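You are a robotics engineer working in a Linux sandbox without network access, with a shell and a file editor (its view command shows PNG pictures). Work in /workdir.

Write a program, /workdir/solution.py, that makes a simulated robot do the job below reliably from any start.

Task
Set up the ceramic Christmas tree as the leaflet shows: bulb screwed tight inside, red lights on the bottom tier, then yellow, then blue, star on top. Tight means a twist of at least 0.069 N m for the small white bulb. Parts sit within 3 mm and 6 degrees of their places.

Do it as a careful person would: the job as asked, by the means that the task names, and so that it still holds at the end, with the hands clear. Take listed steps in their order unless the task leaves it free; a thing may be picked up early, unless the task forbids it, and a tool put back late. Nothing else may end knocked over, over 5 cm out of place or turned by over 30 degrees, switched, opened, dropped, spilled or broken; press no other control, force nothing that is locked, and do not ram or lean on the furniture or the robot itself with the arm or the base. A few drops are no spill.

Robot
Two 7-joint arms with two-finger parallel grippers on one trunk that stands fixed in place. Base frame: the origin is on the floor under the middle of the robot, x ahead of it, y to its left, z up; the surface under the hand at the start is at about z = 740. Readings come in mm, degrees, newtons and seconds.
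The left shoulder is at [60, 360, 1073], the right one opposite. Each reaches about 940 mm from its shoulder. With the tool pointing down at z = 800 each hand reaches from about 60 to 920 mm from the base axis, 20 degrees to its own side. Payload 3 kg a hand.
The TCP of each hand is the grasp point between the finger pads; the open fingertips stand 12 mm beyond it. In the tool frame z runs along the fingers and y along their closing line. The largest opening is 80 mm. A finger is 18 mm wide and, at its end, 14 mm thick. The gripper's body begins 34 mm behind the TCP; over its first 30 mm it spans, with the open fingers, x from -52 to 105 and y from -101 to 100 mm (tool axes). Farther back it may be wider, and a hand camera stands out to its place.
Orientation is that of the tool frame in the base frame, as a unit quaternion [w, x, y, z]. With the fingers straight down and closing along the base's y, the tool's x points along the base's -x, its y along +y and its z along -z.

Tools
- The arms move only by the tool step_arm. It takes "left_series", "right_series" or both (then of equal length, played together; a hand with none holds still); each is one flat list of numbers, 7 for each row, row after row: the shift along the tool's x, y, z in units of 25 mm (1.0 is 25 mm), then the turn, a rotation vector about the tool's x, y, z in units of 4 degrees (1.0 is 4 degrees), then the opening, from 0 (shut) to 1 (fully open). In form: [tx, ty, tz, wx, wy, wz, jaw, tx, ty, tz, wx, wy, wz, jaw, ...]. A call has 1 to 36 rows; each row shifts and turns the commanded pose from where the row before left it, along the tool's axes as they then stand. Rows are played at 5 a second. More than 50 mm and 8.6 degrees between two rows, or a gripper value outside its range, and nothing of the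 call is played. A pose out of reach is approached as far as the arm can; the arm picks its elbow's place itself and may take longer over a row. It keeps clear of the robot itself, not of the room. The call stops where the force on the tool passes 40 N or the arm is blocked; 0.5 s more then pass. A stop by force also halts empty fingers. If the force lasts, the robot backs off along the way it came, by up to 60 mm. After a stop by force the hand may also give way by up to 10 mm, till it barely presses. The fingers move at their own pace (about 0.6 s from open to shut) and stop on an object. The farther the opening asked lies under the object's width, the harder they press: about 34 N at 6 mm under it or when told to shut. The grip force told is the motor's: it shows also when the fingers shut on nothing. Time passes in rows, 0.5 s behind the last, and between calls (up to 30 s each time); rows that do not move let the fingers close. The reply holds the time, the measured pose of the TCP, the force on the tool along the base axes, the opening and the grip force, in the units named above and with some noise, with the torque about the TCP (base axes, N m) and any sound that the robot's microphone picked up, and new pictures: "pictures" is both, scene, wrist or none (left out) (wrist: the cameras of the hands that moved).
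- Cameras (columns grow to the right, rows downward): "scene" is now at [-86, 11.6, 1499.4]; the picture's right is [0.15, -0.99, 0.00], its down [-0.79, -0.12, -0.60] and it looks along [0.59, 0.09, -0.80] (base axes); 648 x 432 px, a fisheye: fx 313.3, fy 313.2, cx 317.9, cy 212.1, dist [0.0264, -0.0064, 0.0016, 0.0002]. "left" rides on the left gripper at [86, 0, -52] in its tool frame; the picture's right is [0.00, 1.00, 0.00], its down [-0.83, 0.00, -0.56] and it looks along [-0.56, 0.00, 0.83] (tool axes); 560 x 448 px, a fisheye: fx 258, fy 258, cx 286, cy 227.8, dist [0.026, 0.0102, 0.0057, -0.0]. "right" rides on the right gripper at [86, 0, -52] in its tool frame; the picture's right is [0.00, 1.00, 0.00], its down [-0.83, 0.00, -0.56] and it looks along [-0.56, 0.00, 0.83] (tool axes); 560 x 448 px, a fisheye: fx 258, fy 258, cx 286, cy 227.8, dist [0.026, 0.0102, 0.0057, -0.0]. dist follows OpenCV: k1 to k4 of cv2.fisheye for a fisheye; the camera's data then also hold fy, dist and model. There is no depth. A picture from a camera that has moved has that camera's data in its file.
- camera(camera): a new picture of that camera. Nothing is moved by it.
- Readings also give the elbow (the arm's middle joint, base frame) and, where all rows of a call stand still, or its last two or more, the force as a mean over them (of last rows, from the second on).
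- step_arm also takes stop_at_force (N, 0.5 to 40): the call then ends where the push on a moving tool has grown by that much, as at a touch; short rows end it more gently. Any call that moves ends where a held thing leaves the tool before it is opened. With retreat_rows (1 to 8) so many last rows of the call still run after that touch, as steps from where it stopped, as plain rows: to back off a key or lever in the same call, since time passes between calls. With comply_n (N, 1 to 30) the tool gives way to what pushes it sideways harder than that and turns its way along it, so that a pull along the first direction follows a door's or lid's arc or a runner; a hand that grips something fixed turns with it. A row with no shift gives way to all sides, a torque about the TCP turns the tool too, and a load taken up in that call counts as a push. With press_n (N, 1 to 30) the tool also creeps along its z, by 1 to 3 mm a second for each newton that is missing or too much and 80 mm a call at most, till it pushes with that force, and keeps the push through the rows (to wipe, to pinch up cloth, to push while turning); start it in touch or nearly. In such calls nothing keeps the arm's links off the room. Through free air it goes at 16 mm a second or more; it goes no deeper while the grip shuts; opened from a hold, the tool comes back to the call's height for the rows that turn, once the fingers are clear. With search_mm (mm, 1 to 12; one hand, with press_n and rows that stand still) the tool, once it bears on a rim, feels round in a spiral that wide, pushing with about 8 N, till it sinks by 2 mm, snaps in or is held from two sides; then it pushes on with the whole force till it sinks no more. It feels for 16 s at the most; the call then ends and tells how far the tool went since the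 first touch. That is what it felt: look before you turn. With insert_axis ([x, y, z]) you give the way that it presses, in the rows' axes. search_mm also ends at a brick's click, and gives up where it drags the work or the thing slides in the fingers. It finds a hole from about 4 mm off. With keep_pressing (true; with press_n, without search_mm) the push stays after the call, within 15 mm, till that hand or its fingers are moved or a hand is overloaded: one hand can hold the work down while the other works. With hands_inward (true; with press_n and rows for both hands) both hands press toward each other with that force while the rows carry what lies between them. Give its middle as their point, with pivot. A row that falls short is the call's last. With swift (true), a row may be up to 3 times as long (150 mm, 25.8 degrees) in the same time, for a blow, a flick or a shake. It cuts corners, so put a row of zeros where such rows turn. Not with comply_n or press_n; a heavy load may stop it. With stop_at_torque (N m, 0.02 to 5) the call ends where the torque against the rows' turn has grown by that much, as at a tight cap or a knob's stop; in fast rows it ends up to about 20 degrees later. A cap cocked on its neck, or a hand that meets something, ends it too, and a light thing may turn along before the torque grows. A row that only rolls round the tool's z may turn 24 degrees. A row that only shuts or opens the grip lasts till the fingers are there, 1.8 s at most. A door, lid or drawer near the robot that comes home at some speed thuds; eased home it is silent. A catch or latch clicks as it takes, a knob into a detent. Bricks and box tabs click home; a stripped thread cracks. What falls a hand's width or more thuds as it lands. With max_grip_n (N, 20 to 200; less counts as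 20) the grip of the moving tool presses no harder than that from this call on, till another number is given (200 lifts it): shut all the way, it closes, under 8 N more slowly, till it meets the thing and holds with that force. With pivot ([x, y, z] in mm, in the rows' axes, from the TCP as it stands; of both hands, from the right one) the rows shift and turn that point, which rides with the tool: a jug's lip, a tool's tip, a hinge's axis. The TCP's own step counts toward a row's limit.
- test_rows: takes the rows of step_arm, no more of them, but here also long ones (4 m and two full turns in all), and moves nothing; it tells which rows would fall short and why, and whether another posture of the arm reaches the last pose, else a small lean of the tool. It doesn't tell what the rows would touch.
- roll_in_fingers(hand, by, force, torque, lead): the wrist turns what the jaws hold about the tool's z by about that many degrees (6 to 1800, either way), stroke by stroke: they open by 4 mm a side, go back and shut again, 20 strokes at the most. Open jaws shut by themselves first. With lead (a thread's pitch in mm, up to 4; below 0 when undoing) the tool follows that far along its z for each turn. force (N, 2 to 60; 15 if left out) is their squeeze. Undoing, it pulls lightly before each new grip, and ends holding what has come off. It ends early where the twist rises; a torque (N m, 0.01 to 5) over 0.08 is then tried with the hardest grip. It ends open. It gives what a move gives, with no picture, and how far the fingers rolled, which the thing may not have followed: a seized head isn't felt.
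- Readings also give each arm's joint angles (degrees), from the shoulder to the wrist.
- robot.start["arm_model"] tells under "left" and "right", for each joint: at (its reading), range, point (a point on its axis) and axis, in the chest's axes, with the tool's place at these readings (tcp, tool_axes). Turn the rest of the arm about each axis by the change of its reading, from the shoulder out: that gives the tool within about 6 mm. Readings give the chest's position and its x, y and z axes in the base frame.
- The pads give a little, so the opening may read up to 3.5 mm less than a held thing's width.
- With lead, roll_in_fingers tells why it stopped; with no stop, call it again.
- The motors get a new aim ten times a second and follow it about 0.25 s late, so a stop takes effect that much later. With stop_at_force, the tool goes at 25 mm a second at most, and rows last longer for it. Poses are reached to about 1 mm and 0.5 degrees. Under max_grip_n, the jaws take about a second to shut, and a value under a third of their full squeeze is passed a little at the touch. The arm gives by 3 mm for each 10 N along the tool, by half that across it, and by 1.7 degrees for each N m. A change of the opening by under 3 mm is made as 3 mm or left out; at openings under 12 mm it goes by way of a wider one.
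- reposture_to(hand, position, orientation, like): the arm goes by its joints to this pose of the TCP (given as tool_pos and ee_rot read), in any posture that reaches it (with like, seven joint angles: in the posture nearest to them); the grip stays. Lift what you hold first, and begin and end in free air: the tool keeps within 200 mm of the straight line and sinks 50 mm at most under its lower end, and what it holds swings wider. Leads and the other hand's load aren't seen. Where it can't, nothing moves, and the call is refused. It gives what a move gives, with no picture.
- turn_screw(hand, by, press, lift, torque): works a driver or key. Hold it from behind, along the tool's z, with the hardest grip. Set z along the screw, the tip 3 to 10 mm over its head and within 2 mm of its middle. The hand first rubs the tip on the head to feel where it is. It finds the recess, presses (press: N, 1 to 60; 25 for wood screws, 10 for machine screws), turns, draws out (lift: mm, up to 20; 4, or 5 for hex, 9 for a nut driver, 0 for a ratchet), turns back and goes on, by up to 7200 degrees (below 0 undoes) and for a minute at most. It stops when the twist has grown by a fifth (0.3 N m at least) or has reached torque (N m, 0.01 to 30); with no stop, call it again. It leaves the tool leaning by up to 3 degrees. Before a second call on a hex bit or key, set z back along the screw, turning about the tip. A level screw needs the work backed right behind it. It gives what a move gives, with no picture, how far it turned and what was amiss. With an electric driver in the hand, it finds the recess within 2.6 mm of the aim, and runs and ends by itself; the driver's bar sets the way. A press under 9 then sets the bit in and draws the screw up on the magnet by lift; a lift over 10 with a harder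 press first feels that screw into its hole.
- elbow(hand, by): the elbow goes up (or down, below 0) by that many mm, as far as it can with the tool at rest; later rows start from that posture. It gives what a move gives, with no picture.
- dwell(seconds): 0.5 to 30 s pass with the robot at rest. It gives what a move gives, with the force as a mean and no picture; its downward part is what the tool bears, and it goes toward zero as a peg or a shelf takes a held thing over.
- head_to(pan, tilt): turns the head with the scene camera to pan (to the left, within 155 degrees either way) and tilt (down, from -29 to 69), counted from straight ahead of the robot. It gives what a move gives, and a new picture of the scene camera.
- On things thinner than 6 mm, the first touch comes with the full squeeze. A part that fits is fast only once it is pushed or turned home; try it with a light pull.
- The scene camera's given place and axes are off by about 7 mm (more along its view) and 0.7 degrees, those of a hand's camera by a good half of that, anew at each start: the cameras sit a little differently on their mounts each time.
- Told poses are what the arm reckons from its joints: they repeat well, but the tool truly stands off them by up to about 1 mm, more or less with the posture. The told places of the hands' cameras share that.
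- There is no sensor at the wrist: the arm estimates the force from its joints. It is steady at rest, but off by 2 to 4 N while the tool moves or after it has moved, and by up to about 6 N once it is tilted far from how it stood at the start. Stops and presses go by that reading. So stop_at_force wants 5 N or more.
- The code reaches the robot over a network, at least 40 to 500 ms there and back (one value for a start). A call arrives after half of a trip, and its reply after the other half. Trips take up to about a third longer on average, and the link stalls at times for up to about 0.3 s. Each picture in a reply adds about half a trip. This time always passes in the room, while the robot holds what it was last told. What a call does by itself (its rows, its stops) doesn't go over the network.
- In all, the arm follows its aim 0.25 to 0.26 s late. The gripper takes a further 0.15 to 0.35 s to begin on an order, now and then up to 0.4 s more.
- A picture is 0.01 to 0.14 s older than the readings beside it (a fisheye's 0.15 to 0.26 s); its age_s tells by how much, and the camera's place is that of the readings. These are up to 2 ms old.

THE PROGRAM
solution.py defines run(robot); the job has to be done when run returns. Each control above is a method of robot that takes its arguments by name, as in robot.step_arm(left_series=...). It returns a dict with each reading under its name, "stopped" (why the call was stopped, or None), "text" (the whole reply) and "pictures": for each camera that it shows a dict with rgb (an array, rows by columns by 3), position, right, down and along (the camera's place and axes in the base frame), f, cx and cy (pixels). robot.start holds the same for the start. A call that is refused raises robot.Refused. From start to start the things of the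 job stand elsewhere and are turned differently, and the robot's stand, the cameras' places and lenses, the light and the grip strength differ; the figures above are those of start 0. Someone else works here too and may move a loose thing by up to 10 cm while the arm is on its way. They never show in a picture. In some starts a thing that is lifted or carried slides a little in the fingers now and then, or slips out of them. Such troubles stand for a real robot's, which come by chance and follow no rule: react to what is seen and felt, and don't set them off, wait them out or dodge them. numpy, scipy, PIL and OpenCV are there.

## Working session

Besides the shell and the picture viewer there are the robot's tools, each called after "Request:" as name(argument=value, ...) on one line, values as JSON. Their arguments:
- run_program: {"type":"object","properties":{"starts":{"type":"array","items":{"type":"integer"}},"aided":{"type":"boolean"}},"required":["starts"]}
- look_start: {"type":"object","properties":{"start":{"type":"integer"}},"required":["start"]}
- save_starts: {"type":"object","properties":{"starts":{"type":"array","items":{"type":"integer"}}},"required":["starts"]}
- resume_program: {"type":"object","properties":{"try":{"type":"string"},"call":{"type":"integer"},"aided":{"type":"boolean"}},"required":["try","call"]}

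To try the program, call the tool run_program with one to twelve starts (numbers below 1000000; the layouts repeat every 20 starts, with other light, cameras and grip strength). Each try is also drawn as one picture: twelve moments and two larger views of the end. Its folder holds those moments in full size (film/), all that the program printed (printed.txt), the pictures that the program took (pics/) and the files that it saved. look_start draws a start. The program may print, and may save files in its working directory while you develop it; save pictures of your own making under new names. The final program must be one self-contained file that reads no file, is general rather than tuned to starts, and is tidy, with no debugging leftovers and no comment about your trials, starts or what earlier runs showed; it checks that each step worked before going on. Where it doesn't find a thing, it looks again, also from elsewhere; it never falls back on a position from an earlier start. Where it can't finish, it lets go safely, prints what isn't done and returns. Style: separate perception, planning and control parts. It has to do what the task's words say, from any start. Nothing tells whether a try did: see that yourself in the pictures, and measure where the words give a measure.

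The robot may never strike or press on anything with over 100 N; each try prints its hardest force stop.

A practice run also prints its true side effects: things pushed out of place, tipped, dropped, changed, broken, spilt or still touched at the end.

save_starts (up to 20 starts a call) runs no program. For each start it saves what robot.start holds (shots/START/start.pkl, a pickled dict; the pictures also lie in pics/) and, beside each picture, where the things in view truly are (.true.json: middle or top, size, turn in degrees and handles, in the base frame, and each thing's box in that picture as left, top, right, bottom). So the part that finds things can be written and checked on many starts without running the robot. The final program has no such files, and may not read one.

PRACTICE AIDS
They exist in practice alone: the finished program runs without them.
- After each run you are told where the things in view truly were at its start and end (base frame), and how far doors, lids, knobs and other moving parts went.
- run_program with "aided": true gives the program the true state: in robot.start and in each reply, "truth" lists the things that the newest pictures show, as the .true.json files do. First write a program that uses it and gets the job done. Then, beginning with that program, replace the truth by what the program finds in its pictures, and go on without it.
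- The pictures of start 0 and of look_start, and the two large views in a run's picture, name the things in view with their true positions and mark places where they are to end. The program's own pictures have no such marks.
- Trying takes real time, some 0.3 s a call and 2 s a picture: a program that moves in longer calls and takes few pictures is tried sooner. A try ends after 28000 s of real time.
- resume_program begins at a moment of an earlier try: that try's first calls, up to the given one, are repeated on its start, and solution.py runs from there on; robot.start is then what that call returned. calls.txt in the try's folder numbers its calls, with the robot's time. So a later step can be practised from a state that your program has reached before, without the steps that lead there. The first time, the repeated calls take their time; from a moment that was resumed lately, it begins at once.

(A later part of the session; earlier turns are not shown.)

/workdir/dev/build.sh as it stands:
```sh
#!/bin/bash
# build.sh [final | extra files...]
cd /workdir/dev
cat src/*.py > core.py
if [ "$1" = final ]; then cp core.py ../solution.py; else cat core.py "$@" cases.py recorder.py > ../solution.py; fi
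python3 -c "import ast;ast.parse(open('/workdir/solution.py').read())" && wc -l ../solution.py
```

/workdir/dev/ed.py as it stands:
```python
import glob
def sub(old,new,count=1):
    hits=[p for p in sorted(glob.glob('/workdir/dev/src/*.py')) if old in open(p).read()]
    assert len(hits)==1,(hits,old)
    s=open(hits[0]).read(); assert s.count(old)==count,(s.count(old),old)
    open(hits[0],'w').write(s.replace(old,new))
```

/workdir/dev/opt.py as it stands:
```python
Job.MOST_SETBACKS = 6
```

```bash
cd /workdir/dev; cat src/32_finding.py
```

```text
# ---- Finding the things

def find_footprint(views, feature, pieces, height, yaws=(0,), others=()):
    """The level pose at which the pieces, seen from above, match the feature best."""
    cell = 4
    xs, ys = np.arange(*REACH_X, cell), np.arange(*REACH_Y, cell)
    share, count = vote(views, feature, grid(xs, ys, [height]), others)
    surely, maybe = (np.float32(np.where(count > 1, share, unknown)).reshape(len(xs), -1)
                     for unknown in (0, 0.7))
    half = int(np.linalg.norm(np.vstack(pieces)[:, :2], axis=1).max() / cell) + 8
    best = (0.15, None)
    for yaw in yaws:
        inside = np.zeros((2 * half + 1, 2 * half + 1), np.float32)
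        for piece in pieces:
            corners = np.int32(np.round((piece @ turn(Z, yaw).T)[:, 1::-1] / cell)) + half
            cv2.fillConvexPoly(inside, cv2.convexHull(corners), 1)
        around = cv2.dilate(inside, np.ones((11, 11))) - cv2.dilate(inside, np.ones((3, 3)))
        match = (cv2.filter2D(surely, -1, inside / inside.sum())
                 - cv2.filter2D(maybe, -1, around / around.sum()))
        i, j = np.unravel_index(match.argmax(), match.shape)
        if match[i, j] > best[0]:
            best = (match[i, j], Pose((xs[i], ys[j], 0), turn(Z, yaw)))
    if best[1] is None:
        raise Setback(f"nothing {feature} of the right size is in sight")
    return best[1]


def confirmed(views, name, pose, spread, reaches, least, others=()):
    """The thing, fitted to the views from a rough pose; it must show well enough."""
    pose, quality = fit_thing(views, Thing(name, SHAPES[name], pose), spread, reaches, others)
    if quality < least:
        raise Setback(f"the {name} is not to be seen where it was expected")
    return Thing(name, SHAPES[name], pose)


def find_tray(views):
    top = TABLE_HEIGHT + TRAY_HEIGHT
    pose = find_footprint(views, "tan", [rack.pieces[0] for rack in RACKS], top + 12,
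                          range(0, 360, 2))
    return confirmed(views, "tray", pose.moved(top * Z), (5, 5, 5, 0.01, 0.01, 1), (8, 5, 3, 2), 0.4)


def find_leaflet(views, table):
    lower_part = LEAFLET.pieces[0] * (0.12, 1, 1)
    pose = find_footprint(views, "pale", [lower_part], table + 5, range(-60, 61, 3))
    return confirmed(views, "leaflet", pose.moved(table * Z), (15, 15, 0.5, 0.01, 0.01, 4),
                     (16, 10, 5, 3), 0.4)


def find_base(views, table, others):
    pose = find_footprint(views, "pale", BASE.pieces[:1], table + 20, others=others)
    return confirmed(views, "base", pose.moved((table + 5) * Z), (8, 8, 6, 5, 5, 0.01),
                     (10, 7, 4, 3, 2), 0.6, others)


def holes_in_sight(view, tree):
    """The holes that the view looks into, from near enough to make them out."""
    mouths, above = tree.pose.apply(HOLES), tree.pose.apply(HOLES + 6 * Z)
    steep = unit(view.camera.p - mouths) @ tree.pose.axis > 0.5
    near = np.linalg.norm(view.camera.p - mouths, axis=1) < 420
    return np.flatnonzero(steep & near & view.sees(mouths) & view.sees(above, [tree]))


def darkest_spot(view, pixel, reach):
    """The middle of the clearest hole near the pixel, or None."""
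    offsets = grid(*[np.arange(-reach, reach + 0.1, 0.5)] * 2)
    values = view.sample("hole", pixel + offsets)
    best = offsets[values.argmax()]
    if values.max() < 0.2 or np.abs(best).max() == reach:
        return None
    offsets = np.round(pixel + best) + grid(*[np.arange(-2, 3)] * 2)
    values = view.sample("hole", offsets)
    return np.average(offsets, 0, np.maximum(values - 0.6 * values.max(), 0))


def fit_holes(views, tree, filled, spread, pivot, reaches):
    """The tree's pose as its empty holes show it, and the share of them that bear it out."""
    def misfit(x):
        pose = adjusted(tree.pose, x, pivot)
        return [(view.project(pose.apply(HOLE_SPOTS[k])) - pixel) * 2 for view, k, pixel in found]

    x, spread = np.zeros(6), np.array(spread, float)
    expected = [(view, k) for view in views for k in holes_in_sight(view, tree) if k not in filled]
    for reach in reaches:
        pose = adjusted(tree.pose, x, pivot)
        found = [(view, k, darkest_spot(view, view.project(pose.apply(HOLE_SPOTS[k])), reach))
                 for view, k in expected]
        found = [sighting for sighting in found if sighting[2] is not None]
        if not found:
            return tree.pose, 0.4 / (len(expected) + 1)
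        x = solve(misfit, x, spread)
    agreeing = np.sum(np.linalg.norm(misfit(x), axis=1) < 4)
    return adjusted(tree.pose, x, pivot), (agreeing + 0.4) / (len(expected) + 1)


def fit_tree(views, tree, filled, spread, pivot, error):
    """The tree's pose as its lights and then its holes show it, and how well they bear it out."""
    def edges(view, pose):
        shown = Thing("tree", TREE, pose)
        for k in filled:
            yield from edges_of(HOLE_PARTS[k], [shown])(view, seat(shown, k))

    x, by_lights = fit_edges(views, edges, lambda x, view: adjusted(tree.pose, x, pivot), spread,
                             reaches_for(views, tree.middle, (error, 3, 1.5)))
    if by_lights > 0.5:
        tree, error = Thing("tree", TREE, adjusted(tree.pose, x, pivot)), 3
        spread = np.minimum(spread, (1.5, 1.5, 1.5, 0.5, 0.5, 0.5))
    pose, by_holes = fit_holes(views, tree, filled, spread, pivot,
                               reaches_for(views, tree.middle, (error, 2)))
    return pose, max(by_lights, by_holes)


def search_tree(views, rough, heights):
    """The few poses near the rough place at which the tree's holes or lights match best."""
    shifts, yaws = np.arange(-6, 7, 3), np.arange(0, 360, 3)
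    places = grid(rough[0] + shifts, rough[1] + shifts, heights)
    turns = np.array([turn(Z, yaw) for yaw in yaws])
    scores = np.zeros((len(yaws), len(places)))
    for view, (hole, part) in itertools.product(views, zip(HOLE_SPOTS, HOLE_PARTS)):
        mouths = (turns @ hole)[:, None] + places
        middles = mouths.mean(1)
        weights = view.sees(middles) * ramp(unit(view.camera.p - middles)[:, 2], 0.4, 0.8)
        scores += weights[:, None] * np.maximum(
            view.sample("near hole", view.project(mouths)),
            view.sample(FEATURES[part], view.project(mouths + 10 * Z)))
    best = scores.max(1)
    peaks = np.flatnonzero(best == ndimage.maximum_filter1d(best, 7, mode="wrap"))
    return [Pose(places[scores[i].argmax()], turns[i]) for i in peaks[np.argsort(-best[peaks])[:4]]]


def find_tree(views, table, others, filled_before):
    """The tree, and which of its holes are filled."""
    def is_filled(tree, k):
        core = seat(tree, k).apply(np.outer((0.7, 0.85, 1, 1.15, 1.3), BULK[HOLE_PARTS[k]] * Z))
        shares, counts = vote(views, FEATURES[HOLE_PARTS[k]], core, [tree])
        share = shares @ counts / max(counts.sum(), 1)
        return share > 0.42 or k in filled_before and (share > 0.2 or not counts.any())

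    def filled_in(tree):
        return {k for k in range(len(HOLES)) if is_filled(tree, k)}

    def refined(pose):
        tree = Thing("tree", TREE, pose)
        filled = filled_in(tree)
        collars = [view.sample("collar", view.project(pose.apply(HOLES[[k]])))
                   for view in views for k in holes_in_sight(view, tree) if k not in filled]
        tree.pose, fit = fit_tree(views, tree, filled, (3, 3, 1.5, 0.5, 0.5, 2), pose.p, 5)
        quality, filled = 0.25 * fit + 0.75 * np.mean(collars or 0), filled_in(tree)
        return quality + (1 - quality) * len(filled) / len(HOLES), tree, filled

    rough = find_footprint(views, "green", TREE.pieces[:1], table + 35, others=others)
    rough = confirmed(views, "tree", rough.moved((table + 20) * Z), (15, 15, 20, 0.01, 0.01, 0.01),
                      (20, 14, 9, 5), 0.2).pose.p
    heights = table + np.array([0, TRAY_HEIGHT, TREE_SEAT, TRAY_HEIGHT + TREE_SEAT])
    poses = search_tree(views, rough, heights[np.argsort(abs(heights - rough[2]))[:2]])
    quality, tree, filled = max(map(refined, poses), key=lambda fit: fit[0])
    if quality < 0.45:
        raise Setback("the tree's holes are not to be seen")
    return tree, filled


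def find_spots(views, feature, widths, heights, others):
    """Places where blobs of such a width line up in the views, the surest first."""
    lines = []
    for view in views:
        _, _, stats, centres = cv2.connectedComponentsWithStats(np.uint8(view.map(feature) > 0.5))
        for area, ray in zip(stats[1:, cv2.CC_STAT_AREA], view.rays(centres[1:])):
            ranges = (heights - view.camera.p[2]) / min(ray[2], -0.05)
            width = np.sqrt(area) * ranges / view.focus[0]
            points = view.camera.p + ranges[:, None] * ray
            lines.append(points[(width > widths[0]) & (width < widths[1]) & (ranges < 700)
                                & (points[:, 0] > REACH_X[0])])
    spots = []
    for points in filter(len, lines):
        share, count = vote(views, feature, points)
        points = points[share * count > 1.5]
        if len(points):
            share, count = vote(views, feature, points, others)
            evidence = (share - 0.55) * count
            if evidence.max() > 0.7:
                spots.append((evidence.max(), points[evidence > 0.9 * evidence.max()].mean(0)))
    kept = []
    for _, point in sorted(spots, key=lambda spot: -spot[0]):
        if all(np.linalg.norm(point - other) > widths[1] / 2 for other in kept):
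            kept.append(point)
    return kept


def coloured_share(views, name, poses, others=()):
    """How much of a small part's inside shows its colours, at each of the poses."""
    shares = []
    for feature, piece in LOOKS[name][0]:
        core = (0.75 * piece + 0.25 * piece.mean(0))[::1 + len(piece) // 24]
        share, count = vote(views, feature, np.array([pose.apply(core) for pose in poses]), others)
        shares.append(np.where(count > 0, share, 0.7).mean(1))
    return np.mean(shares, 0)


def identify(views, name, centre, floors, others, expected=None):
    """The pose of a small part whose bulk lies about the centre, and how well it fits.

    Most likely it stands or lies on one of the floors; it may also be raised, or lean. In doubt
    it is taken to point as in the expected pose.
    """
    def posed(heading, tilt, roll, height):
        R = turn(Z, heading) @ turn(Y, tilt) @ turn(Z, roll)
        return Pose((*centre[:2], height) - BULK[name] * R[:, 2], R)

    def try_from(guess, rise, sway, favour):
        pose, quality = fit_thing(views, Thing(name, SHAPES[name], guess),
                                  (4, 4, rise, sway, sway, 20), reaches, others)
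        share = coloured_share(views, name, [pose], others)[0]
        lowest = min(Thing(name, SHAPES[name], pose).points(), key=lambda point: point[2])
        sunk = min(floors) - lowest[2]
        afloat = min(-sunk, *(other.distance(lowest) for other in others))
        favour += 0.04 * (expected is not None and angle_between(pose.axis, expected.axis) < 15)
        favour -= 0.3 * ramp(sunk, 3, 8) + 0.12 * ramp(afloat, 1.5, 3.5)
        fits.append((pose, (2 * quality + share) / 3 + favour))

    def in_doubt():
        return not any(quality > 0.9 for _, quality in fits)

    def consider(tilt, height, rise, sway, favour):
        angles = grid(np.arange(0, 360, 15) if tilt else [0], [tilt],
                      np.arange(0, 180, 15) if name == "star" else [0])
        best = angles[coloured_share(views, name, [posed(*a, height) for a in angles]).argmax()]
        if tilt == 90:
            spins = [0, 180] + [90, 270, 45, 135, 225, 315] * (favour > 0)
        else:
            spins = [0, 45, 90, 135] if name == "star" and not tilt else [0]
        for spin in spins:
            if spin in (0, 180) or not tilt or in_doubt():
                try_from(posed(*best + (spin, 0, 0), height), rise, sway, favour)

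    reaches, fits = reaches_for(views, centre, (5, 3, 1.5, 1)), []
    for floor in floors:
        for tilt, height, sway in ((0, BULK[name], 0.3), (90, LYING_HEIGHTS[name], 1)):
            if abs(floor + height - centre[2]) < 10:
                consider(tilt, floor + height, 0.5, sway, 0.03)
    if expected is not None:
        try_from(expected, 1, 1, -0.03)
    if name == "star" or in_doubt():
        consider(0, centre[2], 4, 0.5, 0)
        consider(90, centre[2], 4, 6, -0.04)
        consider(40, centre[2], 4, 20, -0.12)
    return max(fits, key=lambda fit: fit[1])


# ---- Things in the hand

def follow_hold(views, name, hold, height, others=()):
    """How a part sits in the fingers by the hand's own views, and how well they bear that out.

    They tell little along their line of sight, so that much is kept as it was.
    """
    def slid(x):
        return adjusted(hold, np.r_[x[:3] @ np.array([np.cross(Y, sight), sight, Y]), 0, x[3], 0],
                        contact)

    contact = hold.apply(height * Z)
    sight = unit(contact - CAMERA_MOUNT.p)
    x, quality = fit_edges(views, edges_of(name, others), lambda x, view: view.tool @ slid(x),
                           (3, 0.5, 0.3, 1), reaches_for(views, views[0].tool.p, (4, 2, 1)))
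    return slid(x), quality


def fit_hold(holders, name, hold, height):
    """How a part sits in the fingers by both hands' views, and how well they bear that out.

    The holders give, for each view, the pose of the hand that holds the part. That pose is less
    sure in the views of the other hand.
    """
    def place(x, view):
        shift = np.zeros(3) if view.tool is holders[view] else x[6:]
        return holders[view].moved(shift) @ adjusted(hold, x, contact)

    contact, views = hold.apply(height * Z), list(holders)
    x, quality = fit_edges(views, edges_of(name), place, (4, 0.3, 4, 0.5, 12, 0.5, 2, 2, 2),
                           reaches_for(views, holders[views[0]].apply(contact), (4, 3, 1.5, 1)))
    return adjusted(hold, x, contact), quality


def search_hold(holders, name, hold, height):
    """How a part sits in the fingers; it may have slid or swivelled, or be the wrong way round."""
    contact, starts = hold.apply(height * Z), [hold]
    for flip in (0, 180):
        guesses = [adjusted(hold, np.array([dx, 0, dz, 0, flip + angle, 0]), contact) for dx, dz, angle
                   in grid(np.arange(-9, 10, 3), np.arange(-9, 10, 3), np.arange(-60, 61, 12))]
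        shares = sum(coloured_share([view], name, [holder @ guess for guess in guesses])
                     for view, holder in holders.items())
        starts += [guesses[k] for k in np.argsort(-shares)[:4]]
    fitted, quality = max((fit_hold(holders, name, start, height) for start in starts),
                          key=lambda fit: fit[1])
    return fitted if quality > 0.4 else hold


def tree_in_hand(view, filled, hold):
    """How the tree hangs in the fingers."""
    tree = Thing("tree", TREE, view.tool @ hold)
    pose, quality = fit_tree([view], tree, filled, (1, 1, 2, 2, 2, 1), view.tool.p, 6)
    return view.tool.inverse() @ pose if quality > 0.5 else hold


class Scene:
    """What is known of the things on the table."""

    def __init__(self, views):
        """Finds the things that stay where they are; the others are left to update."""
        self.tray = find_tray(views)
        self.tray.floor = True
        self.table = Thing("table", TABLE, self.tray.pose.stepped(-TRAY_HEIGHT * Z), floor=True)
        self.racks = [Thing("rack", rack, self.tray.pose) for rack in RACKS]
        self.leaflet = find_leaflet(views, self.height)
        self.tree = self.base = None
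        self.loose, self.held, self.filled, self.bulb_in = [], [], set(), False
        self.mishaps = []       # poses of the tool, on the way to which something went wrong

    def update(self, views, held):
        """Finds anew all that can move, but for the parts that are held."""
        self.tree, self.filled = find_tree(views, self.height, [self.leaflet], self.filled)
        if self.tree_up:
            self.base = Thing("base", BASE, self.tree.pose.stepped(-TREE_SEAT * Z))
        else:
            self.base = find_base(views, self.height, [self.leaflet, self.tree])
        self.held, self.loose = [part.name for part in held], []
        for name in ("star", "bulb", *COLOURS):
            if self.missing(name):
                self.loose += self.find_parts(views, name)[:self.missing(name)]

    def find_parts(self, views, name):
        """The parts of that name that the views show apart from the known things, surest first."""
        large, small = [self.leaflet, self.tree, self.base], self.loose + self.mounted()
        found, parts = [], []
        for spot in find_spots(views, FEATURES[name], BLOB_WIDTHS[name],
                               self.height + np.arange(3, 250, 2), large):
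            open_views = [view for view in views if view.sees(spot[None], large)[0]]
            if len(open_views) < 2 or min(thing.distance(spot) for thing in large + small) < 3:
                continue
            pose, quality = self.identify(open_views, name, spot)
            part = Thing(name, SHAPES[name], pose)
            if quality > 0.45 and min(thing.distance(part.points()).min() for thing in large) > -3:
                found.append((quality, part))
        for _, part in sorted(found, key=lambda pair: -pair[0]):
            if all(other.distance(part.middle) > 2 for other in small + parts):
                parts.append(part)
        return parts

    def identify(self, views, name, point, expected=None):
        floors = {self.floor_under(point + offset) for offset in ring(7, 0, 8)}
        perch = self.tray.pose.apply(STAR_PERCH)
        if name == "star" and flat_distance(point, perch) < 12:
            point, floors = perch + BULK[name] * Z, {perch[2]}
        return identify(views, name, point, floors, self.screens, expected)

    def confirm(self, part, views):
        """Checks in a first close view that a small part is still there."""
        part.pose, quality = fit_thing(views, part, (4, 4, 0.5, 1, 1, 6),
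                                       reaches_for(views, part.middle, (7, 4, 2)), self.screens)
        if quality < 0.75 and coloured_share(views, part.name, [part.pose], self.screens)[0] < 0.3:
            raise Setback(f"the {part.name} part is not where it was")

    def level(self, thing, rises):
        """Takes a thing to stand level, that high over the floor, if it nearly does; tells if so."""
        for height in self.floor_under(thing.pose.p) + np.array(rises):
            if abs(height - thing.pose.p[2]) < 4 and thing.pose.tilt < 3:
                thing.pose = Pose((*thing.pose.p[:2], height), straightened(thing.pose).R)
                return True
        return False

    def fit(self, thing, views):
        """A thing's pose as close views show it, and how well they bear it out."""
        if thing is self.tree:
            rise, sway = (0.5, 0.1) if self.level(thing, (0, TREE_SEAT)) else (2, 1)
            return fit_tree(views, thing, self.filled, (3, 3, rise, sway, sway, 1.5), thing.pose.p, 5)
        if thing is self.base:
            rise, sway = (0.5, 0.3) if self.level(thing, (0,)) else (2, 2)
            return fit_thing(views, thing, (3, 3, rise, sway, sway, 0.01),
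                             reaches_for(views, thing.middle, (6, 3, 1.5)),
                             [self.tree, *self.mounted()])
        return self.identify(views, thing.name, thing.pose.apply(BULK[thing.name] * Z), thing.pose)

    def refind(self, thing, views):
        """Brings a thing's pose up to date. The last view must show that it is still there."""
        thing.pose, quality = self.fit(thing, views)
        if quality < 0.5 or self.fit(thing, views[-1:])[1] < 0.3:
            raise Setback(f"the {thing.name} is not where it was")

    def refine(self, part, views):
        """The same for a small part between the open fingers, if it shows in their shadow."""
        sway = 0.3 if part.pose.tilt < 5 else 1.5
        pose, quality = fit_thing(views, part, (1.5, 1.5, 0.6, sway, sway, 3),
                                  reaches_for(views, part.middle, (2, 1)), self.screens)
        if quality > 0.5:
            part.pose = pose

    def accept(self, name, hole, views):
        """Checks that a part has stayed in the place where it was let go, and notes that."""
        if name == "bulb":
            self.bulb_in = True
            return
        part = Thing(name, SHAPES[name], seat(self.tree, hole))
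        pose, quality = fit_thing(views, part, (2, 2, 3, 4, 4, 4),
                                  reaches_for(views, part.middle, (4, 2, 1)), [self.tree])
        if quality < 0.5 or np.linalg.norm(Thing(name, part.shape, pose).middle - part.middle) > 4.5:
            raise Setback(f"the {name} part doesn't sit in its hole")
        self.filled.add(hole)

    def note_mishap(self, aim):
        """Without an aim it was the planning that failed; then all poses get another chance."""
        self.mishaps = [*self.mishaps, aim] if aim else []

    @property
    def height(self):
        return self.table.pose.p[2]

    @property
    def screens(self):
        """The low things that may hide a bit of a small part."""
        return [self.tray, *self.racks]

    @property
    def tree_up(self):
        return self.tree.pose.p[2] > self.height + TREE_SEAT - 10

    @property
    def tree_seated(self):
        base_height = self.floor_under(self.tree.pose.p)
        return abs(self.tree.pose.p[2] - base_height - TREE_SEAT) < 4 and self.tree.pose.tilt < 3

    def tree_place(self):
        return Pose(self.base.pose.apply(TREE_SEAT * Z), straightened(self.tree.pose).R)

    def empty_holes(self, name):
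        return [k for k, part in enumerate(HOLE_PARTS) if part == name and k not in self.filled]

    def missing(self, name):
        """How many parts of that name are neither in their places, nor held, nor found."""
        wanted = int(not self.bulb_in) if name == "bulb" else len(self.empty_holes(name))
        return max(0, wanted - self.held.count(name) - len(self.parts(name)))

    def complete(self):
        return not any(self.missing(name) for name in BULK)

    def places(self, name):
        """The poses at which a part of that name is to be let go, by the numbers of the holes."""
        if name == "bulb":
            return {None: self.base.pose.stepped(BULB_ON_THREAD * Z)}
        return {k: seat(self.tree, k).stepped(3 * Z) for k in self.empty_holes(name)}

    def parts(self, name):
        return [part for part in self.loose if part.name == name]

    def mounted(self):
        """The parts that are in their places and can be seen."""
        parts = [Thing(HOLE_PARTS[k], SHAPES[HOLE_PARTS[k]], seat(self.tree, k)) for k in self.filled]
        if self.bulb_in and not self.tree_up:
            parts.append(Thing("bulb", BULB, self.base.pose.stepped(BULB_ON_THREAD * Z)))
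        return parts

    def things(self, without=()):
        things = [self.table, self.tray, *self.racks, self.leaflet, self.base, self.tree, *self.loose]
        return [thing for thing in things if thing not in without] + (
            [] if self.tree in without else self.mounted())

    def floor_under(self, point):
        """The height of the table or tray below the point."""
        over_tray = self.tray.distance(np.array([*point[:2], self.height + TRAY_HEIGHT / 2])) < 0
        return self.height + TRAY_HEIGHT * over_tray

    def with_tree_at(self, pose):
        """A copy of the scene, with the tree elsewhere."""
        other = copy.copy(self)
        other.tree = Thing("tree", TREE, pose)
        return other
```

```bash
cd /workdir/dev; cat src/30_perception.py; cat devlog.py; cat t_rand.py
```

```text
# ======================================================================================
# Perception
# ======================================================================================

def feature_map(rgb, name):
    """How much each pixel looks like the named feature; an edge of it is a step of about 1."""
    red, green, blue = np.log(cv2.GaussianBlur(np.float32(rgb), (0, 0), 0.6) + 8).transpose(2, 0, 1)
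    warm, cold = red - green, blue - green
    if name == "red":
        return ramp(warm, 0.5, 1.1)
    if name == "blue":
        return ramp(cold, 0.25, 0.65)
    if name in ("gold", "gilt"):
        return ramp(-cold - warm, 0.45, 0.85) * ramp(warm, -0.15, 0.05) * ramp(-warm, -1.1, -0.8)
    if name == "green":
        return ramp(-warm, 0.15, 0.4) * ramp(-cold, 0.1, 0.3)
    if name == "tan":
        return ramp(-cold, 0.22, 0.42) * ramp(warm, 0.02, 0.12)
    if name == "white":
        plain = ramp(cold, -0.35, -0.25) * ramp(-cold, -0.3, -0.15)
        ground = np.log(cv2.medianBlur(np.uint8(rgb[..., 2]), 61) + 8.0)
        return plain * ramp(blue - np.maximum(ground, np.median(blue)), 0.15, 0.4)
    if name == "pale":
        return ramp(blue - np.median(blue), 0.25, 0.55)
    if name in ("bright", "dark"):
        return np.exp(blue / 2) * (0.3 if name == "bright" else -0.3)
    if name == "colour":
        return np.stack([red, green, blue], -1)
    if name == "collar":
        return cv2.GaussianBlur(ramp(warm, -0.55, -0.1) * ramp(green, 3.8, 4.6), (0, 0), 2)
    if name == "hole":
        return dark_spots(np.exp(np.minimum(red, green))) / 15
    if name == "near hole":
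        spots = cv2.dilate(feature_map(rgb, "hole").clip(0, 1), np.ones((5, 5)))
        return 0.35 * spots + 0.65 * feature_map(rgb, "collar")
    raise KeyError(name)


def dark_spots(image):
    """The least curvature of the brightness, at the scale where it is greatest."""
    answers = []
    for scale in (1.0, 1.5, 2.2, 3.2):
        smooth = cv2.GaussianBlur(image, (0, 0), scale)
        xx, xy, yy = (cv2.Sobel(smooth, -1, 2 - k, k) / 4 for k in range(3))
        answers.append(((xx + yy) / 2 - np.hypot((xx - yy) / 2, xy)) * scale ** 2)
    return np.max(answers, 0)


class View:
    """A picture of a hand's fisheye camera, with the pose it was taken from."""

    IMAGE_CIRCLE = 275

    def __init__(self, picture, tool, mount, opening):
        self.rgb, self.tool, self.opening = np.asarray(picture["rgb"]), tool, opening
        self.camera = tool @ mount
        self.focus = np.array([picture["f"], picture["fy"]])
        self.centre = np.array([picture["cx"], picture["cy"]])
        self.lens = [*np.asarray(picture["dist"])[::-1], 1]
        self.screens = hand_as_things(tool, opening, HAND_BLOCKS[:1])
        self.maps = {}

    def project(self, points):
        local = self.camera.local(points)
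        off_axis = np.hypot(local[..., 0], local[..., 1]) + 1e-9
        angle = np.arctan2(off_axis, local[..., 2])
        scale = angle * np.polyval(self.lens, angle ** 2) / off_axis
        return local[..., :2] * scale[..., None] * self.focus + self.centre

    def rays(self, pixels):
        flat = (np.asarray(pixels, float) - self.centre) / self.focus
        angle = bent = np.linalg.norm(flat, axis=-1, keepdims=True) + 1e-9
        for _ in range(6):
            angle = bent / np.polyval(self.lens, angle ** 2)
        return np.concatenate([flat / bent * np.sin(angle), np.cos(angle)], -1) @ self.camera.R.T

    def frames(self, points):
        """Which points are in the picture."""
        pixels = self.project(points)
        return (((pixels > 3) & (pixels < np.subtract(self.rgb.shape[1::-1], 4))).all(-1)
                & (np.linalg.norm(pixels - self.centre, axis=-1) < self.IMAGE_CIRCLE))

    def sees(self, points, others=()):
        """Which points are in the picture, and hidden neither by a hand nor by the other things."""
        seen = self.frames(points)
        for thing in (*self.screens, *others):
            seen[seen] = ~thing.hides(self.camera.p, points[seen])
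        return seen

    def map(self, feature):
        if feature not in self.maps:
            self.maps[feature] = feature_map(self.rgb, feature)
        return self.maps[feature]

    def sample(self, feature, pixels):
        layers = np.moveaxis(np.atleast_3d(self.map(feature)), 2, 0)
        values = [ndimage.map_coordinates(layer, [pixels[..., 1], pixels[..., 0]], order=1)
                  for layer in layers]
        return np.array(values) if len(values) > 1 else values[0]

    def normals(self, points, along):
        """Unit vectors in the picture, across the lines through the points."""
        tangents = unit(self.project(points + 0.05 * unit(along)) - self.project(points))
        return tangents[:, ::-1] * (1, -1)

    def trace(self, feature, points, normals, reach):
        """Where, along the normals, the feature ends, and how sharply it does (0 to 1)."""
        pixels, offsets = self.project(points), np.arange(-reach - 2, reach + 2.1, 0.5)
        glossy = feature in ("white", "gilt")   # they mirror other colours, so any change will do
        profiles = self.sample("colour" if glossy else feature,
                               pixels[:, None] + offsets[:, None] * normals[:, None])
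        fall = -6 * ndimage.gaussian_filter1d(profiles, 1.5, axis=-1, order=1)
        if glossy:
            change = np.linalg.norm(fall, axis=0) + 3 * np.linalg.norm(fall - fall.mean(0), axis=0)
            fall = np.sqrt(0.01 + change) - 0.1
        best = 4 + (fall * (1 - 0.5 * (offsets / (reach + 2)) ** 2))[:, 4:-4].argmax(1)
        before, at, after = (fall[np.arange(len(best)), best + k] for k in (-1, 0, 1))
        nudge = np.clip((after - before) / np.maximum(4 * at - 2 * (before + after), 1e-6), -1, 1)
        return pixels + (offsets[best] + nudge / 2)[:, None] * normals, ramp(at, 0.15, 0.6)


def vote(views, feature, points, others=()):
    """How much of the feature the views show at the points, and how many of them see each."""
    seen = np.array([view.sees(points, others) for view in views])
    values = np.array([view.sample(feature, view.project(points)) for view in views])
    return (values * seen).sum(0) / np.maximum(seen.sum(0), 1), seen.sum(0)


# ---- Fitting models to edges

def silhouette(view, pose, pieces):
    """For each convex piece, points on its outline that no other one covers, with their normals."""
    pieces = [pose.apply(piece) for piece in pieces]
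    eye = Pose.along(view.camera.p, np.vstack(pieces).mean(0) - view.camera.p)

    def flatten(points):
        local = eye.local(points)
        return local[:, :2] / np.maximum(local[:, 2:], 1)

    loops = [piece[cv2.convexHull(np.float32(flatten(piece)), returnPoints=False).ravel()]
             for piece in pieces]
    outlines = []
    for loop in loops:
        sides = np.roll(loop, -1, 0) - loop
        lengths = np.linalg.norm(view.project(loop + sides) - view.project(loop), axis=1)
        marks = np.linspace(0, lengths.sum(), int(np.clip(lengths.sum() / 2.5, 12, 120)), False)
        position = np.interp(marks + 1e-3, np.r_[0, lengths.cumsum()], np.arange(len(loop) + 1))
        side = np.minimum(position.astype(int), len(loop) - 1)
        points = loop[side] + (position - side)[:, None] * sides[side]
        free = np.ones(len(points), bool)
        for other in (flatten(other) for other in loops if other is not loop):
            outward = unit(np.roll(other, -1, 0) - other)[:, ::-1] * (1, -1)
            outside = np.einsum("nkd,kd->nk", flatten(points)[:, None] - other, outward).max(1)
            free &= outside > 0.7 / view.focus[0]
        outlines.append((points[free], view.normals(points[free], sides[side[free]])))
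    return outlines


def edges_of(name, others=()):
    """The function that lists a thing's edges in a view: feature, points and outward normals."""
    def edges(view, pose):
        for group in LOOKS[name]:
            features, pieces = zip(*group)
            for feature, (points, normals) in zip(features, silhouette(view, pose, pieces)):
                seen = view.sees(points, others)
                yield feature, points[seen], normals[seen]
    return edges


def solve(misfit, start, spread):
    """The parameters that make the misfits small, and stray from zero by about their spread."""
    x, nudges = start / spread, 1e-3 * np.eye(len(spread))
    for _ in range(2):
        errors, *nudged = (np.concatenate(misfit((x + d) * spread)) for d in (0, *nudges))
        slopes, step = (np.transpose(nudged) - errors[:, None]) / 1e-3, np.zeros(len(x))
        for _ in range(5):
            weighted = slopes.T / np.sqrt(1 + (errors + slopes @ step) ** 2)
            step = -np.linalg.solve(weighted @ slopes + np.eye(len(x)), weighted @ errors + x)
        x = x + step
    return x * spread


def fit_edges(views, edges, place, spread, reaches=(5, 3, 2)):
    """Moves a model, set by place(parameters, view), till its edges lie on those in the views.

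    Gives the parameters and the share of its edges that the views bear out. One more
    parameter takes up the blur that makes all outlines a little wider or narrower.
    """
    def misfit(x):
        poses = {view: place(x[:-1], view) for view in views}
        return [(((view.project(poses[view].apply(points)) - found) * normals).sum(1) + x[-1])
                * sharpness * 2 for view, points, found, normals, sharpness in traces]

    x, spread = np.zeros(len(spread) + 1), np.array([*spread, 0.4])
    for reach in reaches:
        traces = []
        for view in views:
            pose = place(x[:-1], view)
            for feature, points, normals in edges(view, pose):
                found, sharpness = view.trace(feature, points, normals, reach)
                traces.append((view, pose.local(points), found, normals, sharpness))
        count = sum(len(trace[1]) for trace in traces)
        if count < 8:
            return x[:-1], 0.0
        # Neighbouring points err together: an outline counts as a few measurements only.
        x = solve(misfit, x, spread * min(1, np.sqrt(4 * len(traces) / count)))
    sharpness = np.concatenate([trace[-1] for trace in traces])
    return x[:-1], np.mean((sharpness > 0.3) & (abs(np.concatenate(misfit(x))) < 2.5 * sharpness))


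def adjusted(pose, x, pivot):
    """The pose, shifted by x[:3] and turned by x[3:6] about the pivot, in the outer frame's axes."""
    rotation = turn(x[3:6])
    return Pose(pivot + x[:3] + rotation @ (pose.p - pivot), rotation @ pose.R)


def reaches_for(views, point, errors):
    """How many pixels to search, for errors of so many mm at the point."""
    scale = max(view.focus[0] / np.linalg.norm(view.camera.p - point) for view in views)
    return [max(2, round(2 * error * scale) / 2) for error in errors]


def fit_thing(views, thing, spread, reaches=(5, 3, 2), others=()):
    """The thing's pose as the views show it, and how well they bear it out."""
    middle = thing.middle
    x, quality = fit_edges(views, edges_of(thing.name, others),
                           lambda x, view: adjusted(thing.pose, x, middle), spread, reaches)
    return adjusted(thing.pose, x, middle), quality


def fit_mount(views):
    """Where the camera sits on the hand, from views of its fingers at several openings."""
    def edges(view, pose):
        lines = [(*edge, view.opening / 2, 5) for edge in FINGER_EDGES] + [(*BODY_EDGE, 0, 4)]
        for (first, last, dark, shift, count), mirror in itertools.product(lines, (1, -1)):
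            flip = np.array([1, mirror, 1])
            points = pose.apply((np.linspace(first, last, count) + shift * Y) * flip)
            normals = view.normals(points, points[-1] - points[0])
            darker = view.project(points + 0.1 * pose.R @ (dark * flip)) - view.project(points)
            normals *= np.sign((darker * normals).sum(1, keepdims=True))
            framed = view.frames(points)
            yield "bright", points[framed], normals[framed]

    def mount(x):
        return CAMERA_MOUNT.stepped(x[:3], x[3:])

    def attempt(rough):
        x, quality = fit_edges(
            views, edges, lambda x, view: view.camera @ mount(rough + x).inverse(),
            (3, 3, 5, 0.3, 0.3, 0.3), (12, 7, 4, 2, 2))
        return mount(rough + x), quality

    fits = map(attempt, grid((-6, 0, 6), (-6, 0, 6), (-10, 0, 10), [0], [0], [0]))
    best = max(fits, key=lambda fit: fit[1])[0]
    return attempt(np.r_[CAMERA_MOUNT.local(best.p), 0, 0, 0])




# ---- development only: log
import functools, time as _time
_LOG = open("log.txt", "w"); _STATE = {"n": 0, "t": 0, "truth": []}
def _log(*a): print("%4d %5.0f" % (_STATE["n"], _STATE["t"]), *a, file=_LOG, flush=True)
def _f(x, d=1): return "(" + ",".join("%.*f" % (d, v) for v in np.ravel(x)) + ")"
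def _near(name, p):
    key = {"tree": "ceramic", "base": "base"}.get(name, name)
    c = [t for t in _STATE["truth"] if key in t["name"]]
    if not c: return ""
    t = min(c, key=lambda t: np.linalg.norm(p - t["centre"]))
    return " err%s tt%d" % (_f(p - t["centre"]), t["tilt"])
def _wrap(owner, name, before=None, after=None):
    f = getattr(owner, name) if not isinstance(owner, dict) else owner[name]
    @functools.wraps(f)
    def g(*a, **k):
        m = before(*a, **k) if before else None
        r = f(*a, **k)
        if after: after(r, m, *a, **k)
        return r
    owner.__setitem__(name, g) if isinstance(owner, dict) else setattr(owner, name, g)
def _count(r, m, s, tool, **k):
    _STATE["n"] += 1; _STATE["t"] = r.get("time", 0)
    if r.get("truth") and r.get("pictures"): _STATE["truth"] = r["truth"]
    if r["stopped"] and "as much as was asked" not in r["stopped"]: _log("   stopped:", r["stopped"][:150])
    if tool == "roll_in_fingers": _log("   roll", r.get("fingers rolled"), r.get("strokes"))
_wrap(Link, "call", after=_count)
_G = globals(); _Q = []
for _n in ("fit_thing", "fit_tree", "fit_hold", "identify"):
    _wrap(_G, _n, after=lambda r, m, *a, **k: _Q.append(r[1]))
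_wrap(_G, "fit_mount", after=lambda r, m, *a: _log("mount", _f(np.r_[CAMERA_MOUNT.step_to(r[0])], 2), "q%.2f" % r[1]))
_gi = lambda n, g: (GRIPS[n] + SPARE_GRIPS[n]).index(g)
_wrap(Crew, "take", before=lambda s, p, g: _log("TAKE", p.goal.name, p.side, "g%d" % _gi(p.goal.name, g), _f(p.goal.middle, 0), "t%.0f" % p.goal.pose.tilt, "s%.1f" % p.score))
_wrap(Crew, "insert", before=lambda s, h: _log(" INSERT"))
_wrap(Crew, "put_aside", before=lambda s, h: _log(" ASIDE"))
_wrap(Crew, "screw_bulb", before=lambda s: _log("SCREW"))
_wrap(Crew, "measure_hold", before=lambda s, h: (_log(" STATION"), h.hold)[1], after=lambda r, m, s, h: _log("   hold change", _f(np.r_[m.step_to(h.hold)]), "q%.2f" % max(_Q[-6:])))
_wrap(Crew, "carry", before=lambda s, t, w, lift, on_base=False: _log("CARRY", t.name, w.side, _f(t.pose.p, 0), _f(w.goal.p, 0), "turn%.0f" % t.pose.step_to(w.goal)[1][2]))
_wrap(Crew, "survey", before=lambda s: _log("SURVEY"), after=lambda r, m, s: _log("   tray", _f(s.scene.tray.pose.p), "tree", _f(s.scene.tree.pose.p), "base", _f(s.scene.base.pose.p), "loose", len(s.scene.loose), "filled", len(s.scene.filled)))
def _chg(tag):
    return dict(before=lambda s, t, v: t.pose, after=lambda r, m, s, t, v: _log("   " + tag, t.name, "d" + _f(t.pose.p - m.p), "t%.1f" % t.pose.tilt, "q%.2f" % _Q[-1] + _near(t.name, t.middle)))
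for _n in ("confirm", "refind", "refine"): _wrap(Scene, _n, **_chg(_n))
_wrap(Scene, "accept", after=lambda r, m, s, n, k, v: _log("   accepted", k, "q%.2f" % _Q[-1]))
_wrap(_G, "follow_hold", after=lambda r, m, v, n, hold, *a: _log("   follow", _f(r[0].p - hold.p), "q%.2f" % r[1]))
_wrap(_G, "tree_in_hand", after=lambda r, m, v, f, hold: _log("   tree in hand", _f(np.r_[hold.step_to(r)]), "q%.2f" % _Q[-1]))
_wrap(Hand, "feel", before=lambda s, *p, **k: s.reading("contact_force"), after=lambda r, m, s, *p, **k: _log("   feel short", _f(s.pose.p - p[-1].p), "dF" + _f(s.reading("contact_force") - m)))
_wrap(Hand, "grasp", after=lambda r, m, s, t, g, f: _log("   grasp w%.1f" % s.width, "off" + _f(s.hold.apply(g.height * Z) - g.pose.apply(g.height * Z)), "a%.1f" % angle_between(s.hold.axis, g.pose.axis)))
_wrap(Setback, "__init__", before=lambda s, m: _log("!! " + m, "q%.2f" % _Q[-1] if _Q else ""))

# ---- state snapshots, for resuming
import pickle as _pk, json as _json
def _pp(p): return (p.p.tolist(), p.R.tolist())
def _snap(job):
    c = job.crew; s = c.scene
    if not s: return
    d = dict(tray=_pp(s.tray.pose), leaflet=_pp(s.leaflet.pose), tree=_pp(s.tree.pose), base=_pp(s.base.pose),
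             loose=[(t.name, _pp(t.pose)) for t in s.loose], filled=sorted(int(k) for k in s.filled), bulb_in=s.bulb_in, held=s.held,
             job={k: v for k, v in vars(job).items() if isinstance(v, (bool, int, float))},
             hands={k: dict(mount=_pp(h.mount), opening=float(h.opening), load=h.load and (h.load.name, _pp(h.load.pose), _gi(h.load.name, h.grip), _pp(h.hold))) for k, h in c.hands.items()})
    with open("states.jsonl", "a") as f: f.write(_json.dumps([_STATE["n"], d]) + "\n")
def _scene_from(d):
    s = Scene.__new__(Scene)
    for n in ("tray", "leaflet", "tree", "base"): setattr(s, n, Thing(n, SHAPES[n], Pose(*d[n])))
    s.tray.floor = True
    s.table = Thing("table", TABLE, s.tray.pose.stepped(-TRAY_HEIGHT * Z), floor=True)
    s.racks = [Thing("rack", rack, s.tray.pose) for rack in RACKS]
    s.loose = [Thing(n, SHAPES[n], Pose(*p)) for n, p in d["loose"]]
    s.mishaps = []; s.filled, s.bulb_in, s.held = set(d["filled"]), d["bulb_in"], d["held"]
    return s
_wrap(Job, "step", before=_snap)
def _resume(run, n, survey=False):
    d = [d for k, d in map(_json.loads, open(f"/workdir/runs/{run}/states.jsonl")) if k == n][-1]
    model = _pk.load(open(f"/workdir/runs/{run}/record.pkl", "rb"))["arm_model"]
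    init = Job.__init__
    def new(job, robot):
        robot.start.setdefault("arm_model", model)
        init(job, robot); c = job.crew; _STATE["n"] = n
        c.scene = _scene_from(d); vars(job).update(d["job"])
        for k, h in c.hands.items():
            e = d["hands"][k]; h.mount, h.opening = Pose(*e["mount"]), e["opening"]
            if e["load"]:
                name, p, g, hold = e["load"]
                h.load, h.grip, h.hold = Thing(name, SHAPES[name], Pose(*p)), (GRIPS[name] + SPARE_GRIPS[name])[g], Pose(*hold)
        c.prepare = lambda: None
        if not survey:
            c.withdraw = lambda: vars(c).pop("withdraw"); c.survey = lambda: vars(c).pop("survey")
    Job.__init__ = new
from t_tr import *
def rscene(seed):
    g=np.random.default_rng(seed); U=g.uniform
    S=scene(0); tt=Pose((U(570,680),U(-20,211),749),turn(Z,U(-3,3)))
    S.tray=Thing('tray',TRAY,tt,True); S.table=Thing('table',TABLE,tt.stepped(-9*Z),True); S.racks=[Thing('rack',r,tt) for r in RACKS]
    S.leaflet=Thing('leaflet',LEAFLET,tt.stepped((U(165,185),U(-130,150),-9),U(-3,3)*Z)); S.loose=[]
    placed=[*S.racks,S.leaflet]
    def place(name,xs,ys,lying=False,gap=3):
        while True:
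            c=tt.apply((U(*xs),U(*ys),0)); R=turn(Z,U(0,360))
            if lying:
                R=R@turn(Y,90); c[2]=S.floor_under(c)+LYING_HEIGHTS[name]; t=Thing(name,SHAPES[name],Pose(c-BULK[name]*R[:,2],R))
                if S.tray.distance(t.points()).min()<-0.5: continue
            else:
                c[2]=S.floor_under(c); t=Thing(name,SHAPES[name],Pose(c,R))
                if S.tray.distance(t.points()).min()<-0.5: continue
            if all(o.distance(t.points()).min()>(gap if o.name in('rack','leaflet') else 12) and t.distance(o.middle)>0 for o in placed): placed.append(t); return t
    S.base=place('base',(-125,85),(-70,130)); S.tree=place('tree',(-110,60),(120,350))
    S.loose.append(place('bulb',(-187,85),(90,455),True,1))
    S.loose.append(Thing('star',STAR,Pose(tt.apply(STAR_PERCH),tt.R@turn(Z,-90))))
    for n in HOLE_PARTS[:-1]:
        ly=g.random()<0.07
        S.loose.append(place(n,(-185,180) if ly else (-150,140),(-470,80) if ly else (-425,80),ly,0.5 if ly else 3))
    return S
if __name__=='__main__':
  for s in map(int,sys.argv[1:]): play(rscene(s),s)
```

```bash
cd /workdir/dev; cp -r src src_bak_035; cat t_plan.py; cat t_tr.py; cat x2.py; cat cases.py; cat recorder.py
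```

```text
from synth import *
class FakeHand:
    def __init__(s,side): s.side=side; s.load=None
class FakeCrew(Crew):
    def __init__(s,S): s.scene=S; s.arms=ARMS; s.hands={k:FakeHand(k) for k in SIDES}; s.log=''
    def take(s,pick,grip):
        h=s.hands[pick.side]; p=pick.goal; p.pose=pick.route[-1]@grip.pose; h.load,h.grip,h.hold=p,grip,grip.pose; s.scene.loose.remove(p)
        s.log+=' %s%s%d(%.0f'%(p.name[0]+('u' if p.name=='bulb' else ''),pick.side[0].upper(),(GRIPS[p.name]+SPARE_GRIPS[p.name]).index(grip),-pick.score); return h
    def insert(s,h):
        put=s.planner.put(h.side,h.load.name,h.grip,h.hold,0.3)
        if not put: return False
        s.log+=',%.0f)'%-put.score
        if h.load.name=='bulb': s.scene.bulb_in=True
        else: s.scene.filled.add(put.goal)
        h.load=None; return True
    def put_aside(s,h):
        w=s.planner.aside(h.side,h.load,h.grip,h.hold)
        if not w: raise Setback('no aside')
        s.log+=' ASIDE%.0f)'%flat_distance(w.goal.p,h.load.pose.p); h.load.pose=w.goal; s.scene.loose.append(h.load); h.load=None
    def screw_bulb(s): pass
    def carry(s,t,way,lift,on_base=False):
        s.log+=' %s%s[%.0f,%.0f|%.0f]'%(t.name.upper(),way.side[0],flat_distance(t.pose.p,way.goal.p),t.pose.step_to(way.goal)[1][2],-way.score); t.pose=way.goal
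if __name__=='__main__':
  for s in map(int,sys.argv[1:]):
    J=Job.__new__(Job); J.crew=FakeCrew(scene(s%20,np.random.default_rng(s))); J.base_checked=J.bulb_tight=False; t0=time.time()
    try:
        for _ in range(70):
            if not J.left_to_do(): break
            J.step()
        else: J.crew.log+=' LOOP'
    except Setback as e: J.crew.log+=' !!! '+str(e)
    print(s,J.crew.log[:420],'%.0fs'%(time.time()-t0),flush=True)
from t_plan import *
import t_plan
class KinHand:
    def __init__(s,side): s.side=side; s.load=None; s.arm=ARMS[side]; s.posture=s.arm.rest.copy(); s.width=20
    pose=property(lambda s:s.arm.pose(s.posture))
    carried=Hand.carried
    def set_opening(s,o): s.width=o
    def follow(s,qs): STAT.append(len(qs)); s.posture=qs[-1]
    def go(s,*poses):
        for p in poses: s.posture=s.arm.settle(p.p[None],p.R[None],s.posture[None],10,0.0)[0][0]
STAT=[]; TT=[]
_tr=Space.transit
def tr(s,a,b):
    t=time.time(); r=_tr(s,a,b); TT.append(time.time()-t); return r
Space.transit=tr
class KinCrew(FakeCrew):
    def __init__(s,S): super().__init__(S); s.hands={k:KinHand(k) for k in SIDES}
    def take(s,pick,grip):
        h=s.begin(pick,grip.opening); h.go(pick.route[1],pick.route[-1],pick.route[-1].moved(50*Z)); h.width=grip.width
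        return super().take(pick,grip)
    def insert(s,h):
        put=s.planner.put(h.side,h.load.name,h.grip,h.hold,0.3)
        if put: s.begin(put); h.go(put.route[1],put.route[-1],put.route[1],put.route[0]); h.width=h.grip.opening
        return super().insert(h)
    def put_aside(s,h):
        w=s.planner.aside(h.side,h.load,h.grip,h.hold)
        if w: s.begin(w); h.go(w.route[-1],w.route[0]); h.width=h.grip.opening
        return super().put_aside(h)
    def carry(s,t,way,lift,on_base=False):
        h=s.begin(way,CARRYING_GRIPS[t.name].opening); h.go(*way.route[1:],back(way.route[-1],110)); super().carry(t,way,lift,on_base)
def play(S,label):
    STAT.clear(); TT.clear()
    J=Job.__new__(Job); J.crew=KinCrew(S); J.base_checked=J.bulb_tight=False; t0=time.time(); msg=''
    try:
        for _ in range(70):
            if not J.left_to_do(): break
            J.step()
        else: msg=' LOOP '+J.crew.log[-200:]
    except Setback as e: msg=' !!! '+str(e)+' after'+J.crew.log[-150:]
    print(label,np.bincount(STAT),'slowest %.1f'%max(TT or [0]),'asides',J.crew.log.count('ASIDE'),'trees',J.crew.log.count('TREE'),msg,'%.0fs'%(time.time()-t0),flush=True)
    return J
if __name__=='__main__':
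  for s in map(int,sys.argv[1:]): play(scene(s%20,np.random.default_rng(s)),s)
from t_rand import *
col={'red':(0,0,255),'yellow':(0,190,220),'blue':(255,0,0),'star':(0,120,255),'bulb':(120,120,120),'base':(0,0,0),'tree':(0,150,0),'rack':(90,140,170),'tray':(150,150,150),'leaflet':(200,0,200)}
I=[]; out={}
for s in map(int,sys.argv[1:]):
    S=rscene(s); P=Planner(ARMS,S)
    bad=[t for t in S.loose if (t.pose.tilt>45 or 1) and not any(P.picks(t,GRIPS[t.name]+SPARE_GRIPS[t.name],0.4)) and not P.obstacle_to(t)]
    for b in bad:
        im=np.full((300,300,3),255,np.uint8); c=b.middle
        px=lambda P:np.int32(np.c_[150-(P[:,1]-c[1])*2, 150-(P[:,0]-c[0])*2])
        for t in [S.tray,*S.racks,S.leaflet,S.base,S.tree,*S.loose]:
            h=cv2.convexHull(px(t.points())); cv2.polylines(im,[h],True,col[t.name],1)
            if t.name in BULK: cv2.fillPoly(im,[h],col[t.name])
        cv2.putText(im,'%d %s t%.0f'%(s,np.round(c).astype(int),b.pose.tilt),(3,15),0,0.5,(0,0,0),1); cv2.rectangle(im,(0,0),(299,299),(0,0,0)); I.append(im)
while len(I)%5: I.append(I[0]*0)
cv2.imwrite('a.png',np.vstack([np.hstack(I[k:k+5]) for k in range(0,len(I),5)]))

# ---- development only: notes the perception calls
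def _note_cases(G, count, path):
    import pickle, functools
    f = open(path, "wb")
    pp = lambda p: (p.p.copy(), p.R.copy())
    vv = lambda views: [(v.call, v.opening) for v in views]
    def wrap(owner, name, describe):
        g = owner[name] if isinstance(owner, dict) else getattr(owner, name)
        @functools.wraps(g)
        def h(*a, **k):
            pickle.dump(dict(describe(*a, **k), kind=name, n=count()), f); f.flush()
            return g(*a, **k)
        owner.__setitem__(name, h) if isinstance(owner, dict) else setattr(owner, name, h)
    look = G["Hand"].look
    def tagged(*a, **k):
        v = look(*a, **k); v.call = count(); return v
    G["Hand"].look = tagged
    state = lambda s: dict(filled=set(s.filled), tree=pp(s.tree.pose), base=pp(s.base.pose), bulb_in=s.bulb_in)
    for k in ("confirm", "refind", "refine"):
        wrap(G["Scene"], k, lambda s, t, views: dict(state(s), name=t.name, views=vv(views), prior=pp(t.pose)))
    wrap(G["Scene"], "accept", lambda s, name, hole, views: dict(state(s), name=name, hole=hole, views=vv(views)))
    wrap(G, "follow_hold", lambda views, name, hold, height, others=(): dict(name=name, views=vv(views), prior=pp(hold), height=height, hole=[pp(o.pose) for o in others]))
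    wrap(G, "search_hold", lambda holders, name, hold, height: dict(name=name, views=vv(holders), prior=pp(hold), height=height))


# ---- development only: records every call
import pickle, sys, time, traceback
_run = run; _N = [0]
def _pack(reply):
    r = dict(reply)
    r["pictures"] = {k: dict(p, rgb=cv2.imencode(".png", np.ascontiguousarray(p["rgb"]))[1]) for k, p in (reply.get("pictures") or {}).items()}
    return r
class _Recorder:
    def __init__(s, robot):
        s._r, s.start, s.Refused = robot, robot.start, robot.Refused
        s._f = open("record.pkl", "wb"); pickle.dump(_pack(robot.start), s._f); s._n = 0
    def __getattr__(s, tool):
        def call(**k):
            _N[0] += 1; stack = []; f = sys._getframe(1)
            while f and len(stack) < 12: stack.append(f.f_code.co_name); f = f.f_back
            try: reply = getattr(s._r, tool)(**k)
            except s._r.Refused as e:
                pickle.dump((tool, k, str(e), stack), s._f); s._f.flush(); raise
            pickle.dump((tool, k, _pack(reply), stack), s._f); s._f.flush()
            return reply
        return call
def run(robot):
    t = time.time(); c = time.process_time()
    try: _run(_Recorder(robot))
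    except Exception: print(traceback.format_exc()[-1500:])
    print("real %.0f s, cpu %.0f s" % (time.time() - t, time.process_time() - c))
_note_cases(globals(), lambda: _N[0], "cases.pkl")
```

```bash
cd /workdir/dev; export OMP_NUM_THREADS=1 OPENBLAS_NUM_THREADS=1; python3 - <<'E'
from ed import sub
sub("return share > 0.42 or k in filled_before and (share > 0.2 or not counts.any())","return share > 0.35 or k in filled_before and (share > 0.15 or not counts.any())")
E
./build.sh devlog.py opt.py; time python3 x2.py 107 108 114 115 145 147 174 185 201 205
```

```text
2368 ../solution.py
real	1m3.509s
user	1m3.279s
sys	0m0.148s
```

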